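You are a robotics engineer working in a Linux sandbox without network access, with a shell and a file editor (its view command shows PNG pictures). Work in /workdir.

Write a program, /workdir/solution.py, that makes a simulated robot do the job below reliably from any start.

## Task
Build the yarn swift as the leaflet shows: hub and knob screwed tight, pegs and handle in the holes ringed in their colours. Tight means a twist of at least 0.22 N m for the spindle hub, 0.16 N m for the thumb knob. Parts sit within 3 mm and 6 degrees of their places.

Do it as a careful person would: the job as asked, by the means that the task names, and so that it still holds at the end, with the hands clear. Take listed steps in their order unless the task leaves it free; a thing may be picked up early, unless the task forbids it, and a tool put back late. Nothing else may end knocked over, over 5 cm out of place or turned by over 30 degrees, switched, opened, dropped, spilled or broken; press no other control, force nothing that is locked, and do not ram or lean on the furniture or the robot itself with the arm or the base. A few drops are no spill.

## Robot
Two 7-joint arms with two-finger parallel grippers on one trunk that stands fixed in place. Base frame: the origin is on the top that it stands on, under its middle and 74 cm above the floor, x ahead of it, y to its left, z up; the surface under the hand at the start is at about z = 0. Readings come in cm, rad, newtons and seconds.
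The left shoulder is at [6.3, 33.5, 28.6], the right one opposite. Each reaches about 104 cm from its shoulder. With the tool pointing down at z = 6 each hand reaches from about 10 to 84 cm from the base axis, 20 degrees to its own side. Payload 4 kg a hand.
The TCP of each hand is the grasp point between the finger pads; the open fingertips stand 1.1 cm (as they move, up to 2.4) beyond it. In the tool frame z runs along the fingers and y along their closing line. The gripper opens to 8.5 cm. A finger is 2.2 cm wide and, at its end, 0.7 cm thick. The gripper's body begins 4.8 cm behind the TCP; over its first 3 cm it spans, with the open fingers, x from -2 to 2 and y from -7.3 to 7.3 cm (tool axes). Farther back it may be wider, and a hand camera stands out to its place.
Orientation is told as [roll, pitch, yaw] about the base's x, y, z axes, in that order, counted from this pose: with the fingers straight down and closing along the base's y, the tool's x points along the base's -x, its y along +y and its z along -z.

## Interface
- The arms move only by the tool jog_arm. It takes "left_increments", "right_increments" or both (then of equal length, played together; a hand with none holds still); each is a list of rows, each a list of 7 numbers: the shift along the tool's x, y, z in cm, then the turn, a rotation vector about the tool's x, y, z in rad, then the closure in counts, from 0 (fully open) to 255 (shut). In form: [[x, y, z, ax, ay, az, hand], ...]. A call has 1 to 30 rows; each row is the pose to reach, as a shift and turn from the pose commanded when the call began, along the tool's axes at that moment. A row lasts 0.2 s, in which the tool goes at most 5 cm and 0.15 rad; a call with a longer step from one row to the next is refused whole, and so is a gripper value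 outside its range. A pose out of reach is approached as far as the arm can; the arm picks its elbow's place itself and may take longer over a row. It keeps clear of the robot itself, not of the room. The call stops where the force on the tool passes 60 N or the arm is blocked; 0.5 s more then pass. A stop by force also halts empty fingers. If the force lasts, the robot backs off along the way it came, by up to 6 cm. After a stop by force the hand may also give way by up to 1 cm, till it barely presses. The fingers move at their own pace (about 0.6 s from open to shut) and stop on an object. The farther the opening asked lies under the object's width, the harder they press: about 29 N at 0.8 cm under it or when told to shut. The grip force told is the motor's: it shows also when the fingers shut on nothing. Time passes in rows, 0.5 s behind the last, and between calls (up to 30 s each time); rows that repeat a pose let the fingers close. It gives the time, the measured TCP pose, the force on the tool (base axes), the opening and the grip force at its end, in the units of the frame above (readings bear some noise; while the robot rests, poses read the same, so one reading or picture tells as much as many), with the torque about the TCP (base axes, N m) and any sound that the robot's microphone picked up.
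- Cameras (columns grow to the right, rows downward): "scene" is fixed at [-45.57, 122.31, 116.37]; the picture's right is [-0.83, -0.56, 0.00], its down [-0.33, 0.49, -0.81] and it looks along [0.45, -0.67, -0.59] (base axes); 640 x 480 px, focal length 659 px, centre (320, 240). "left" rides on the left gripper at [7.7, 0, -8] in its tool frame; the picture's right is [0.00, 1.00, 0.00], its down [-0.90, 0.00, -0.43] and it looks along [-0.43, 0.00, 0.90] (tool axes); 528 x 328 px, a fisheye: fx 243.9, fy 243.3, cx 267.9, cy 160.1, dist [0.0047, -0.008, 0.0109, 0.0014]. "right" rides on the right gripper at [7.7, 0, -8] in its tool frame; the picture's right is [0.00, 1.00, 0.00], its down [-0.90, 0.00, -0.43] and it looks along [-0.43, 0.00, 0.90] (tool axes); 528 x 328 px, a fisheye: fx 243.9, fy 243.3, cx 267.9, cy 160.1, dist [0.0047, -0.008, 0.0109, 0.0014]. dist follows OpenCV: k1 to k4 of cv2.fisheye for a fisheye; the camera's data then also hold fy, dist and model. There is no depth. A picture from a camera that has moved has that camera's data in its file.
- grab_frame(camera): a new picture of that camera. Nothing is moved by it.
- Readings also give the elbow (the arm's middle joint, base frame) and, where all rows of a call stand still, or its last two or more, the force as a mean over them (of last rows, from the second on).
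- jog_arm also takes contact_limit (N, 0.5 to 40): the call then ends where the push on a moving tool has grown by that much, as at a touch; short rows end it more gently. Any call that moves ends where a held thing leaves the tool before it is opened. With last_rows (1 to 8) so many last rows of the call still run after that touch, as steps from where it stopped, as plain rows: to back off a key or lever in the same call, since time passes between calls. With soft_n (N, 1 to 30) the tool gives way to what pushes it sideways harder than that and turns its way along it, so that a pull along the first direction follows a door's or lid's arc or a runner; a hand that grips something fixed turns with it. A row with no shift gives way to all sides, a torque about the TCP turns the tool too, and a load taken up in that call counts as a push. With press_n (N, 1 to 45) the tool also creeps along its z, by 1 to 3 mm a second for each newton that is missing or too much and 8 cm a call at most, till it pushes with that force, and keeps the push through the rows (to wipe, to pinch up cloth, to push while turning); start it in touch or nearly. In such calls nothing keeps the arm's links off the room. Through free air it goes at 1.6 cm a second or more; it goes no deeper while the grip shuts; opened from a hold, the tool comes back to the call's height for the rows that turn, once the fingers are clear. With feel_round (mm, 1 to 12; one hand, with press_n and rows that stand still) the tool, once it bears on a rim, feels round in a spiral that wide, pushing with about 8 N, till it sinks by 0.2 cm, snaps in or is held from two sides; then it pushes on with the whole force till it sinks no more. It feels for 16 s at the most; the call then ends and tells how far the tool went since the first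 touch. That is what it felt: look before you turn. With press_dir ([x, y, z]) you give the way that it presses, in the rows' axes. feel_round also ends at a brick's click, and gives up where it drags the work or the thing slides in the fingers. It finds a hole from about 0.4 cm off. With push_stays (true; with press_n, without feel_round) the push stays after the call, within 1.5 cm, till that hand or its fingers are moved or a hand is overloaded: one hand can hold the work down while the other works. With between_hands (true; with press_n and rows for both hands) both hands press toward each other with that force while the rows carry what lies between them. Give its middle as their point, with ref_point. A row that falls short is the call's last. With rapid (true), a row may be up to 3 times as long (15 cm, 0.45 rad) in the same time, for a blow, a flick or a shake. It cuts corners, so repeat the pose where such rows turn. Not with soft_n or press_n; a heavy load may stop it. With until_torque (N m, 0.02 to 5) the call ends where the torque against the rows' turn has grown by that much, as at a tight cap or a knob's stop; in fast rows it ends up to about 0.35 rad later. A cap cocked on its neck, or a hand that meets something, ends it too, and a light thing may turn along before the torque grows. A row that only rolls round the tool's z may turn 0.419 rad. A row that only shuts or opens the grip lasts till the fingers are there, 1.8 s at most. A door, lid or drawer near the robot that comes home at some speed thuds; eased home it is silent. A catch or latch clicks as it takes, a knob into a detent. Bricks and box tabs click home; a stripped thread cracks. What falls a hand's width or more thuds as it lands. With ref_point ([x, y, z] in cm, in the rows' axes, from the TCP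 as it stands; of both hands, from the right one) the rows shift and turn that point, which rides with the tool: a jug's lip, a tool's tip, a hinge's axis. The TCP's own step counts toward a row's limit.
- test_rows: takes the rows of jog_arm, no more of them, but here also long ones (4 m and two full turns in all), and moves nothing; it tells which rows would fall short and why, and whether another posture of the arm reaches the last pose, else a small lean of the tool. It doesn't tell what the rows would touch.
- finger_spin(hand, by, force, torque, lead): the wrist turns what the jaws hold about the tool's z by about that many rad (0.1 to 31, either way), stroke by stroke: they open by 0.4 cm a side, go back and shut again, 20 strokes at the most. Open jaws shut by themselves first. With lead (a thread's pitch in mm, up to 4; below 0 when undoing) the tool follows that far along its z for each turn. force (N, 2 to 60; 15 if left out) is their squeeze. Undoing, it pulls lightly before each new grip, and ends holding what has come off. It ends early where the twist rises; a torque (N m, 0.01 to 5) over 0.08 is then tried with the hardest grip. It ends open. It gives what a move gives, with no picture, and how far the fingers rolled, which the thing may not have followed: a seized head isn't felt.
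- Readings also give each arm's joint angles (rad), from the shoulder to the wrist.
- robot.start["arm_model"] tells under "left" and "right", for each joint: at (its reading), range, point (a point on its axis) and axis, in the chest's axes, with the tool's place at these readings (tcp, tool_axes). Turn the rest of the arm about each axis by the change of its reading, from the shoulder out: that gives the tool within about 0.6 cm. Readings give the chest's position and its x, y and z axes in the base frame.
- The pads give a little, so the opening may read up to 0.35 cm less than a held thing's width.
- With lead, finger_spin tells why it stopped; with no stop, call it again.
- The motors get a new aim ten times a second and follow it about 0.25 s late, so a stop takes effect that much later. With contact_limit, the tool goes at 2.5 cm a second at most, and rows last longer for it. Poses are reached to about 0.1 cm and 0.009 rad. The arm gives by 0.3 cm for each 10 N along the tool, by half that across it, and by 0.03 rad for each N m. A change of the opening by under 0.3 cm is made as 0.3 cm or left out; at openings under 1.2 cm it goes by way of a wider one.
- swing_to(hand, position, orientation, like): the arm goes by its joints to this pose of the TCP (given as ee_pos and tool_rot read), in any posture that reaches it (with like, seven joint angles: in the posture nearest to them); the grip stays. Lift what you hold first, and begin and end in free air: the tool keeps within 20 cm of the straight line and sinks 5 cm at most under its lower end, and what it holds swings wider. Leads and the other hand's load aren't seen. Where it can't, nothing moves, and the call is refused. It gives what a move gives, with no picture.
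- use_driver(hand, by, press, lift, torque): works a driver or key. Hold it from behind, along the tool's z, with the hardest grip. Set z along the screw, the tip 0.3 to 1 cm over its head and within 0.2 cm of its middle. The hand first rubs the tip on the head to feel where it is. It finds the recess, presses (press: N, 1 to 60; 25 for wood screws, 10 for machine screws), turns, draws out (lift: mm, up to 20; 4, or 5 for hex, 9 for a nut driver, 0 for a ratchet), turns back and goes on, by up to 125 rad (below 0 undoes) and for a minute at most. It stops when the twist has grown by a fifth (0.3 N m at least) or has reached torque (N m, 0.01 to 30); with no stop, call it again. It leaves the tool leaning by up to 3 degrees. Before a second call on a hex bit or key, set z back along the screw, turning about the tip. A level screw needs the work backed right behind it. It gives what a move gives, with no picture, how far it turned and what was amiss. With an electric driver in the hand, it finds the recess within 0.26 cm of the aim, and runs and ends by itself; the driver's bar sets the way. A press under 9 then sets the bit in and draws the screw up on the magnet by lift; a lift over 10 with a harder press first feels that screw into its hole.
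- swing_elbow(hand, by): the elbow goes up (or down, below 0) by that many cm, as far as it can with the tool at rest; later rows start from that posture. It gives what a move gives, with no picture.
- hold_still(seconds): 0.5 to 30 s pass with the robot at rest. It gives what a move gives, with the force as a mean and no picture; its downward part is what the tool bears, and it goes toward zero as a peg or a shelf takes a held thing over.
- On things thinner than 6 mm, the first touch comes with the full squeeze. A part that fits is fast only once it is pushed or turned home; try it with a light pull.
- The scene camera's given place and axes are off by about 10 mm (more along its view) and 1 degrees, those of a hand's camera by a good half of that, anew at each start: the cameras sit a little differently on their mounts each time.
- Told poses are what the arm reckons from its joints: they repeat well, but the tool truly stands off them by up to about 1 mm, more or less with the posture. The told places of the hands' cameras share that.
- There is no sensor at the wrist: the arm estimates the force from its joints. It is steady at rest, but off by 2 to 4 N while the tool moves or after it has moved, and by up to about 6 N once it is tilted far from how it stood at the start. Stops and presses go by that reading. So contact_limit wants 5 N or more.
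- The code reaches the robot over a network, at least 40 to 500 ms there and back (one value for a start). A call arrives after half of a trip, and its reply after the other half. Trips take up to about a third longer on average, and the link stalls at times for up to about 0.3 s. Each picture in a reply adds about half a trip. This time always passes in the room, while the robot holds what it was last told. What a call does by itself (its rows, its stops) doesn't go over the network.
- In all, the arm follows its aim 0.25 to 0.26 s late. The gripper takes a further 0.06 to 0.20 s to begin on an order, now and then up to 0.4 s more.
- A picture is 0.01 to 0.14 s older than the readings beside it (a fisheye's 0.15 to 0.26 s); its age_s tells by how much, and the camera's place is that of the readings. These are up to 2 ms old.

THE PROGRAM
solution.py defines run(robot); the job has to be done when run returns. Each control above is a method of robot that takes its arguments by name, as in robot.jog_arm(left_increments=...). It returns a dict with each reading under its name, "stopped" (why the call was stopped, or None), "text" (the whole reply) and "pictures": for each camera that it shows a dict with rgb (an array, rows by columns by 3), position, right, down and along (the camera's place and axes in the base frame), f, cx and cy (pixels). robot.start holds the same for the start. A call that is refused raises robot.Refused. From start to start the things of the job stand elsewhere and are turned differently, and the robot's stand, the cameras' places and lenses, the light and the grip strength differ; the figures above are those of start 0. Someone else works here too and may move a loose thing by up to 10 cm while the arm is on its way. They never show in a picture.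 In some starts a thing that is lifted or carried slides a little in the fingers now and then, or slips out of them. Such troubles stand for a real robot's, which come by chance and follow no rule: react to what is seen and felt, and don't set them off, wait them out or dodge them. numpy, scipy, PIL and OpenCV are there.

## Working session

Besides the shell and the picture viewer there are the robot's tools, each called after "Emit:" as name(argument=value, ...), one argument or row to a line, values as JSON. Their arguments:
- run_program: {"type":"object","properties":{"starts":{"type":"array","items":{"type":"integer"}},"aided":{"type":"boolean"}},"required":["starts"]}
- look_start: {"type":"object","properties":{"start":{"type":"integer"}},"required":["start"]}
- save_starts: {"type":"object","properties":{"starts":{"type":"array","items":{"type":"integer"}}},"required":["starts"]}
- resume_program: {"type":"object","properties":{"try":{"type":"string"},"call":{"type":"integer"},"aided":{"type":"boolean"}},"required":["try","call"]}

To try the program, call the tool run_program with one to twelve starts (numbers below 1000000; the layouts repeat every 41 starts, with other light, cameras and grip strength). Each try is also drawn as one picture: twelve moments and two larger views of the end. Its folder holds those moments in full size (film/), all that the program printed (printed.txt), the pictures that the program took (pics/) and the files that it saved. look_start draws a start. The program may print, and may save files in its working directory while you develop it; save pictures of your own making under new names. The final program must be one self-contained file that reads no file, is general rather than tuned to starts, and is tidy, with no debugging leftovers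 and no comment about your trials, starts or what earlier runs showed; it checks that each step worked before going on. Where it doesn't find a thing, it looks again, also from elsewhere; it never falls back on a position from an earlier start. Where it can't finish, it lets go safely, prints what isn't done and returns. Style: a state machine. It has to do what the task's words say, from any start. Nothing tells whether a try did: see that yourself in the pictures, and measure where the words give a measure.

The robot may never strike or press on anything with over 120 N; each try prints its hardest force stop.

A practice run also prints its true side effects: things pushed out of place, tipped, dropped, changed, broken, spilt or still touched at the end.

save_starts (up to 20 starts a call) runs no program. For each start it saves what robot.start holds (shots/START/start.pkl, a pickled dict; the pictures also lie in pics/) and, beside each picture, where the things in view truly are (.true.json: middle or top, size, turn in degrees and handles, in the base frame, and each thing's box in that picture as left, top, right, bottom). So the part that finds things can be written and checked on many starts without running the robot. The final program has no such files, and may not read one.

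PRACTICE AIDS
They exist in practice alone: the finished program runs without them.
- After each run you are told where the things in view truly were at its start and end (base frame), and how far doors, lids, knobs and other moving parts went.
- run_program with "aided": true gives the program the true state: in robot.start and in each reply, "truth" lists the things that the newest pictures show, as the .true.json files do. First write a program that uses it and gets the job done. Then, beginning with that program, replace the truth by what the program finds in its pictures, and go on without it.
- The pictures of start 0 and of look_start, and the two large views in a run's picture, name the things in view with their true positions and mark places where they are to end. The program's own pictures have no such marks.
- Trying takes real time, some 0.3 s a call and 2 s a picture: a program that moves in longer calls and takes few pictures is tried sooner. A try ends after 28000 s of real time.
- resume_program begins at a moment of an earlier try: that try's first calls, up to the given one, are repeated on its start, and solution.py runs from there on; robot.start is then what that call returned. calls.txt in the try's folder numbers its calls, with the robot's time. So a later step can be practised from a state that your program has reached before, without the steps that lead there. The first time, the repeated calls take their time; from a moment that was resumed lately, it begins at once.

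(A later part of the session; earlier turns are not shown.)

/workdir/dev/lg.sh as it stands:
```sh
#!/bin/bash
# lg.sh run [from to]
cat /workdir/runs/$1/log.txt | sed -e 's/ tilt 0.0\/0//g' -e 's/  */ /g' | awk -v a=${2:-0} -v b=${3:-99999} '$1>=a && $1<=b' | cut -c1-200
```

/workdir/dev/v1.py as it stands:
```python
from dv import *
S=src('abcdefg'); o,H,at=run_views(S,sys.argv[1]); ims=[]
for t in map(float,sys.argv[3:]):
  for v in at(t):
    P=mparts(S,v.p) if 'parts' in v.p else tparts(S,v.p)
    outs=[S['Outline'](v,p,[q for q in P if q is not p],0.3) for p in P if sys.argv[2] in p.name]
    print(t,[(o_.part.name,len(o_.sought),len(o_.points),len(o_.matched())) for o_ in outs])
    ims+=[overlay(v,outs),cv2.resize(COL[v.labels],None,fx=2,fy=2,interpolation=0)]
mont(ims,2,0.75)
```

View /workdir/runs/026_start28/film.png

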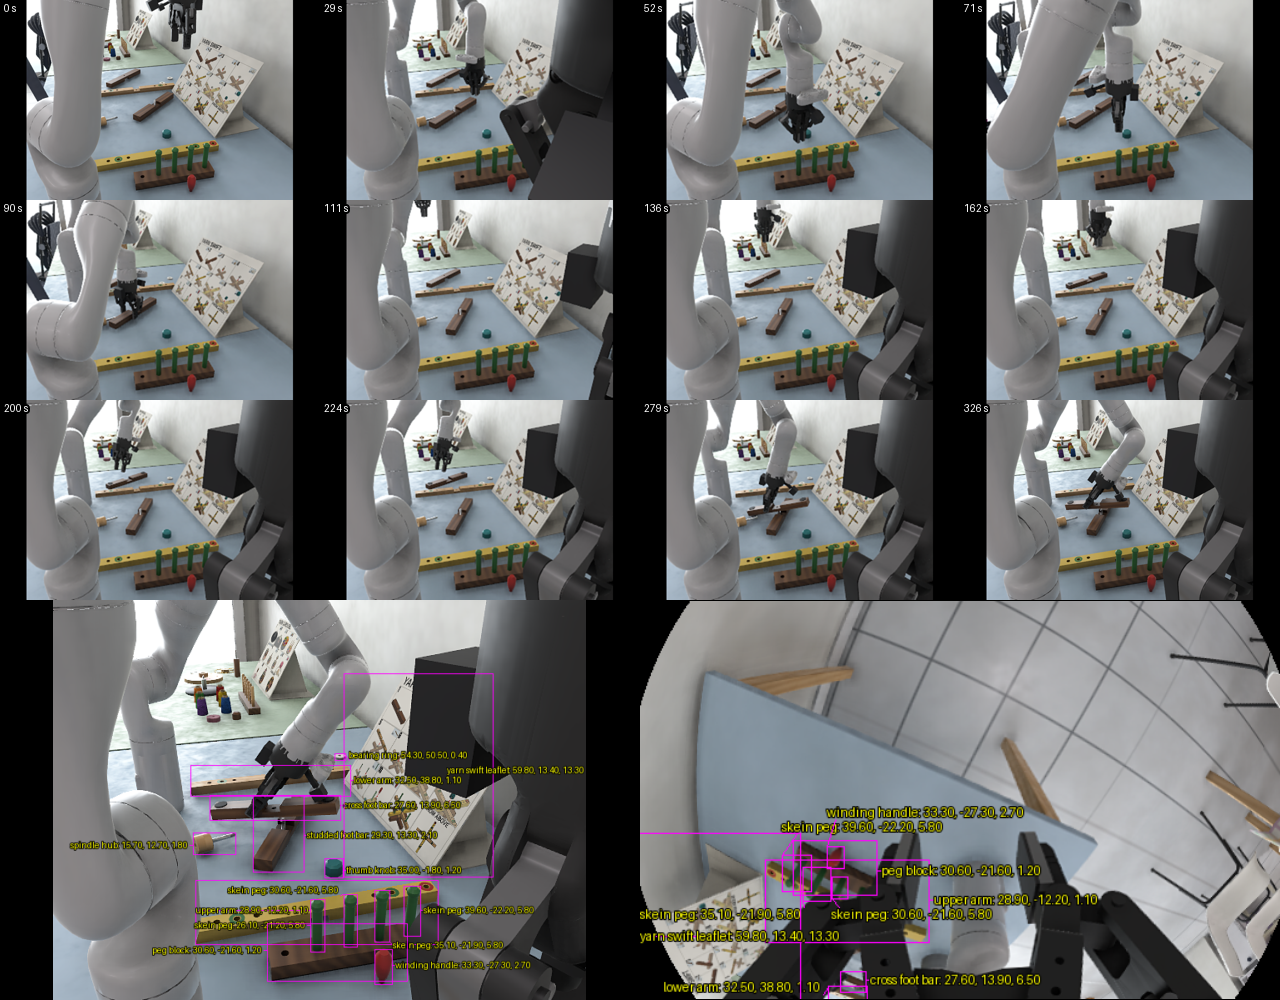

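```bash
cd /workdir; for s in 3 12; do dev/lg.sh 026_start$s 60 1100 | grep "stroke\|tighten\|studd'\|TROUBLE\|BUILT\|gone\|lowered\|felt\|sits\|slid.*lower\|set down\|test_rows\|CHOOSE\|site" | cut -c1-150 | awk '!/stroke/ || ++n%3==0' | head -52; echo; done
```

```text
 62.8 CHOOSE_SITE studded foot bar
 62.8 site 27.5 -3.0 0.0 cost 2.33 
 96.5 set down 0.0
 99.5 BUILT studded foot bar
 124.1 lowered -0.04 [-0.3 0.7 -0.6]
 127.1 sits cross foot bar [ 0.03 0. -0.02] matched 0.99 like 0.68 0.62 [cross [-0.05 -0.14 -0.07] y0.0 tilt 0.5/0]
 127.1 BUILT cross foot bar
 153.3 set down 0.06
 177.7 lowered -0.16 [-0.4 1.1 -0.8]
 219.1 stroke 235.25 turns 1.83 at [27.61 -2.82 6.31] [-1.9 -6.2 24.8] [-0.12 -0.1 0.01] 3.55 [ 8.81 -7.49 62. ]
 270.8 stroke 235.05 turns 3.79 at [27.66 -2.82 6.08] [ 1.5 -1.1 24.5] [-0.18 0.16 -0.04] 3.59 [ 5.8 -4.28 59.29]
 320.6 stroke 234.98 turns 5.73 at [27.57 -2.74 5.82] [-0.4 -2.8 17.5] [ 0.18 0.45 -0.28] 3.55 [ 6.81 -5.3 60.21]
 333.0 [('studd', -177.0, 2.1), ('lower', 176.0, 1.1), ('spind', 146.0, 6.7), ('thumb', -72.0, 1.2)]
 340.3 tighten 0.22 True 9.31 [27.52 -2.77 5.83] [-0.5 -1.5 1.1] [-0.18 0.04 -0.06] 3.59
 340.3 [('studd', -178.0, 2.1), ('lower', 176.0, 1.1), ('spind', 136.0, 6.7), ('thumb', -72.0, 1.2)]
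 355.7 tighten 0.29 True 4.67 [27.53 -2.87 5.83] [ 0.7 -1.1 1.7] [ 0.13 0.01 -0.01] 3.55
 355.7 [('studd', -176.0, 2.1), ('lower', 176.0, 1.1), ('spind', 105.0, 6.7), ('thumb', -72.0, 1.2)]
 361.6 tighten 0.35 True 2.17 [27.61 -2.88 5.85] [ 0.3 0.7 -4.9] [ 0.03 0.27 -0.06] 3.55
 361.6 [('studd', -175.0, 2.1), ('lower', 176.0, 1.1), ('spind', 107.0, 6.7), ('thumb', -72.0, 1.2)]
 372.2 sits spindle hub [ 0.01 -0.01 -0.08] matched 0.69 like 0.79 1.0 [spindle [-0.08 -0.07 -0.08] tilt 0.2/0]
 372.2 BUILT spindle hub
 397.1 lowered 0.01 [0.2 0.3 0.3]
 400.0 sits bearing ring [-0. 0.02 0.08] matched 0.85 like 0.76 0.57 [bearing [-0.07 -0.04 0.07] tilt 1.0/0]
 400.0 BUILT bearing ring
 417.5 hold 1.86 1.86 slid [-0.01 0.08 -0.03] -0.15 [lower [-0.14 -0.14 0.08] y0.1]
 421.7 hold 1.89 1.89 slid [ 0.07 -0.02 -0. ] 0.02 [lower [-0.06 -0.07 0.02] y-0.8 tilt 0.1/0]
 423.6 TROUBLE INSERT the swift isn't where it stood
 432.2 hold 1.79 1.79 slid [-0.08 0.04 0.01] 0.06 [lower [-0.13 -0.14 -0.03] y0.1]
 436.5 set down 0.04
 529.3 test_rows right hand would fall short: row 16, 17, 18, 19 (row 16: joint 1 at its end (1 is at the shoulder); short by 0.6 cm and 0.017 rad; an
 529.3 test_rows right hand would fall short: row 16, 17, 18, 19 (row 16: joint 1 at its end (1 is at the shoulder); short by 0.6 cm and 0.0 rad; anot
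 529.3 test_rows right hand would fall short: row 16, 17, 18, 19 (row 16: joint 1 at its end (1 is at the shoulder); short by 0.6 cm and 0.017 rad; an
 529.3 test_rows right hand would fall short: row 18, 19, 20 (row 18: joint 1 at its end (1 is at the shoulder); short by 1.3 cm and 0.035 rad; anothe
 529.3 test_rows right hand would fall short: row 18, 19, 20 (row 18: joint 1 at its end (1 is at the shoulder); short by 1.3 cm and 0.0 rad; another 
 529.3 test_rows right hand would fall short: row 18, 19, 20 (row 18: joint 1 at its end (1 is at the shoulder); short by 1.3 cm and 0.035 rad; anothe
 560.2 TROUBLE SEARCH didn't find the swift
 630.2 test_rows right hand would fall short: row 17, 18, 19 (row 17: joint 1 at its end (1 is at the shoulder); short by 3.6 cm and 0.105 rad; anothe
 630.2 test_rows right hand would fall short: row 24, 25, 26, 27, 28 (row 24: joint 1 at its end (1 is at the shoulder); short by 0.5 cm and 0.017 rad
 630.2 test_rows right hand would fall short: row 27, 28, 29, 30 (row 27: joint 1 at its end (1 is at the shoulder); short by 2.4 cm and 0.192 rad; an
 630.2 test_rows right hand would fall short: row 18, 19, 20 (row 18: joint 1 at its end (1 is at the shoulder); short by 1.2 cm and 0.017 rad; anothe
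 630.2 test_rows right hand would fall short: row 22, 23, 24 (row 22: joint 1 at its end (1 is at the shoulder); short by 1.8 cm and 0.07 rad; another
 630.2 test_rows right hand would fall short: row 28, 29, 30 (row 28: joint 1 at its end (1 is at the shoulder); short by 3.0 cm and 0.192 rad; anothe
 661.4 TROUBLE SEARCH didn't find the swift
 731.2 test_rows right hand would fall short: row 16, 17, 18, 19 (row 16: joint 1 at its end (1 is at the shoulder); short by 0.4 cm and 0.017 rad; an
 731.2 test_rows right hand would fall short: row 17, 18, 19 (row 17: joint 1 at its end (1 is at the shoulder); short by 3.6 cm and 0.017 rad; anothe
 731.2 test_rows right hand would fall short: row 17, 18, 19 (row 17: joint 1 at its end (1 is at the shoulder); short by 3.6 cm and 0.087 rad; anothe
 731.2 test_rows right hand would fall short: row 18, 19, 20 (row 18: joint 1 at its end (1 is at the shoulder); short by 1.3 cm and 0.035 rad; anothe
 731.2 test_rows right hand would fall short: row 18, 19, 20 (row 18: joint 1 at its end (1 is at the shoulder); short by 1.3 cm and 0.0 rad; another 
 731.2 test_rows right hand would fall short: row 18, 19, 20 (row 18: joint 1 at its end (1 is at the shoulder); short by 1.3 cm and 0.035 rad; anothe
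 762.2 TROUBLE SEARCH didn't find the swift
 897.3 TROUBLE SEARCH didn't find the swift

 79.4 CHOOSE_SITE studded foot bar
 79.4 site 27.5 7.5 10.0 cost 1.5 
 117.0 set down -0.02
 121.0 BUILT studded foot bar
 157.2 lowered -0.02 [ 2.2 1.7 -0.9]
 161.1 sits cross foot bar [-0.01 0. -0.02] matched 1.0 like 0.69 0.64 [cross [-0.13 -0.1 -0.07] y-0.1 tilt 0.2/0]
 161.1 BUILT cross foot bar
 201.1 set down -0.17
 237.9 lowered 0.33 [ 0.5 -0.1 -0.7]
 248.9 felt -0.22 [0.32 0.63]
 253.1 [('studd', 8.0, 2.1), ('lower', 1.0, 1.1), ('spind', 134.0, 7.4), ('thumb', -68.0, 1.2)]
 263.3 tighten 0.22 False 22.67 [28.02 7.98 6.52] [-0.9 5.7 27.9] [ 0.01 -0.14 0.03] 3.55
 263.3 [('studd', 8.0, 2.1), ('lower', 1.0, 1.1), ('spind', 112.0, 7.4), ('thumb', -68.0, 1.2)]
 281.6 stroke 32.54 turns 0.53 at [27.82 7.76 6.49] [-0.6 1.7 0.7] [-0.08 0.09 0.09] 3.6 [24.19 22.6 65.1 ]
 281.6 [('studd', 8.0, 2.1), ('lower', 1.0, 1.1), ('spind', -37.0, 7.4), ('thumb', -68.0, 1.2)]
 292.6 tighten 0.22 False 22.65 [27.86 7.63 6.48] [-0.8 2.7 24.4] [-0.37 0.17 0.04] 3.6
 292.6 [('studd', 8.0, 2.1), ('lower', 1.0, 1.1), ('spind', -60.0, 7.3), ('thumb', -68.0, 1.2)]
 313.8 [('studd', 10.0, 2.1), ('lower', 1.0, 1.1), ('spind', 84.0, 7.3), ('thumb', -68.0, 1.2)]
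 324.1 tighten 0.22 False 22.94 [27.32 7.83 6.37] [-2.9 6. 26.9] [ 0.33 -0.09 -0.02] 3.6
 324.1 [('studd', 10.0, 2.1), ('lower', 1.0, 1.1), ('spind', 61.0, 7.3), ('thumb', -68.0, 1.2)]
 326.8 stroke 26.75 turns 1.21 at [27.37 7.92 6.38] [-2.8 1. 2.5] [-0.3 -0.22 0.06] 3.6 [27.6 25. 63.78]
 326.8 [('studd', 12.0, 2.1), ('lower', 1.0, 1.1), ('spind', 35.0, 7.3), ('thumb', -68.0, 1.2)]
 338.5 tighten 0.22 False 22.56 [27.54 7.78 6.36] [ 2.1 4.8 26.4] [-0.46 0.07 0.01] 3.6
 338.5 [('studd', 12.0, 2.1), ('lower', 1.0, 1.1), ('spind', 12.0, 7.3), ('thumb', -68.0, 1.2)]
 361.8 [('studd', 14.0, 2.1), ('lower', 1.0, 1.1), ('spind', 153.0, 7.2), ('thumb', -68.0, 1.2)]
 371.7 tighten 0.22 False 22.24 [26.62 7.32 6.3 ] [-0.6 6.3 26.9] [-0.04 -0.48 0.09] 3.6
 371.7 [('studd', 14.0, 2.1), ('lower', 1.0, 1.1), ('spind', 130.0, 7.2), ('thumb', -68.0, 1.2)]
 377.1 stroke 90.4 turns 2.06 at [26.06 7.07 6.26] [-5.1 3.7 35.2] [ 0.63 -1.33 -0.08] 3.6 [38.5 30.68 55.29]
 391.5 [('studd', 14.0, 2.1), ('lower', 1.0, 1.1), ('spind', 20.0, 7.2), ('thumb', -68.0, 1.2)]
 400.7 tighten 0.22 True 11.21 [26.66 6.95 6.3 ] [0.3 2.7 3.7] [-0.12 0.13 0.07] 3.72
 400.7 [('studd', 14.0, 2.1), ('lower', 1.0, 1.1), ('spind', 9.0, 7.2), ('thumb', -68.0, 1.2)]
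 422.7 tighten 0.29 False 22.97 [26.71 7.24 6.23] [-4.2 -5.4 25.3] [-0.88 0.95 0.15] 3.65
 422.7 [('studd', 13.0, 2.1), ('lower', 1.0, 1.1), ('spind', -51.0, 7.1), ('thumb', -68.0, 1.2)]
 442.3 stroke 60.41 turns 2.65 at [26.23 8.01 6.18] [ 0.5 0.6 -2. ] [-0.13 0.33 -0.07] 3.55 [22.1 20.71 65.41]
 442.3 [('studd', 15.0, 2.1), ('lower', 1.0, 1.1), ('spind', 130.0, 7.0), ('thumb', -68.0, 1.2)]
 452.2 tighten 0.22 False 22.99 [26.31 8.23 6.15] [-6.8 8.9 27. ] [ 0.48 -0.04 0.26] 3.55
 452.2 [('studd', 15.0, 2.1), ('lower', 1.0, 1.1), ('spind', 107.0, 7.0), ('thumb', -68.0, 1.2)]
 498.7 stroke 225.73 turns 4.42 at [26.01 7.74 5.92] [-8.9 -5.9 21.1] [ 0.05 -0.92 0.09] 3.65 [37.72 28.5 55.89]
 535.4 [('studd', 8.0, 2.1), ('lower', 1.0, 1.1), ('spind', 170.0, 6.7), ('thumb', -68.0, 1.2)]
 544.8 tighten 0.22 True 5.53 [26.24 6.87 5.84] [-0.5 3.6 3. ] [-0.74 0.09 -0.03] 3.55
 544.8 [('studd', 9.0, 2.1), ('lower', 1.0, 1.1), ('spind', 165.0, 6.7), ('thumb', -68.0, 1.2)]
 565.6 tighten 0.29 True 0.5 [25.94 6.74 5.84] [-0.7 -0.3 -1.8] [0.02 0.01 0.11] 3.53
 565.6 [('studd', 5.0, 2.1), ('lower', 1.0, 1.1), ('spind', 145.0, 6.7), ('thumb', -68.0, 1.2)]
 574.8 tighten 0.35 True 0.86 [25.97 6.83 5.82] [ 1. 2.8 -1. ] [-0.34 0.2 0.17] 3.55
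 574.8 [('studd', 5.0, 2.1), ('lower', 1.0, 1.1), ('spind', 145.0, 6.7), ('thumb', -68.0, 1.2)]
 587.0 sits spindle hub [ 0.01 -0. -0.15] matched 0.74 like 0.78 1.0 [spindle [ 0.01 -0.09 -0.15] tilt 0.1/0]
 587.0 BUILT spindle hub
 621.3 lowered -0.01 [0.7 0.8 0.4]
 625.1 sits bearing ring [-0.01 -0.01 -0.05] matched 0.85 like 0.76 0.69 [bearing [ 0.08 -0.06 -0.05] tilt 0.6/0]
 625.1 BUILT bearing ring
 649.2 hold 1.9 1.9 slid [-0.02 0.09 0.05] -0.12 [lower [-0.03 -0.14 -0.08] y0.1 tilt 0.2/0]
 652.0 hold 1.93 1.93 slid [ 0.06 -0.02 0.05] 0.02 [lower [ 0.09 -0.08 -0.06] y0.1 tilt 0.4/0]
```

```bash
cd /workdir/dev; cat mont.py | head -30; python3 v1.py 026_start28 cross 199.8 162.5
```

```text
import pickle,sys,glob,numpy as np,cv2
from PIL import Image
def last(k=1): return sorted(glob.glob('/workdir/runs/*'))[-k]
def load(d=None): return pickle.load(open((d or last())+'/out.pkl','rb'))
def mont(ims,cols=3,scale=1.,name='/workdir/dev/a.png',labels=None):
    a=[np.ascontiguousarray(cv2.resize(np.ascontiguousarray(i),None,fx=scale,fy=scale,interpolation=cv2.INTER_CUBIC)) for i in ims]
    H=max(i.shape[0] for i in a);W=max(i.shape[1] for i in a)
    a=[np.pad(i,((0,H-i.shape[0]),(0,W-i.shape[1]),(0,0))) for i in a]
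    if labels:
        for i,l in zip(a,labels): cv2.putText(i,str(l),(4,14),0,0.5,(255,0,255),1)
    while len(a)%cols: a.append(a[0]*0)
    Image.fromarray(np.vstack([np.hstack(a[i:i+cols]) for i in range(0,len(a),cols)])).save(name)
if __name__=='__main__':
    o=load(); idx=[int(k) for k in sys.argv[3:]] or range(len(o))
    mont([o[k]['rgb'] for k in idx],int(sys.argv[1]),float(sys.argv[2]),labels=[f"{k} {o[k].get('tag','')}" for k in idx])
199.8 [('cross foot bar', 146, 123, 80)]
162.5 []
```

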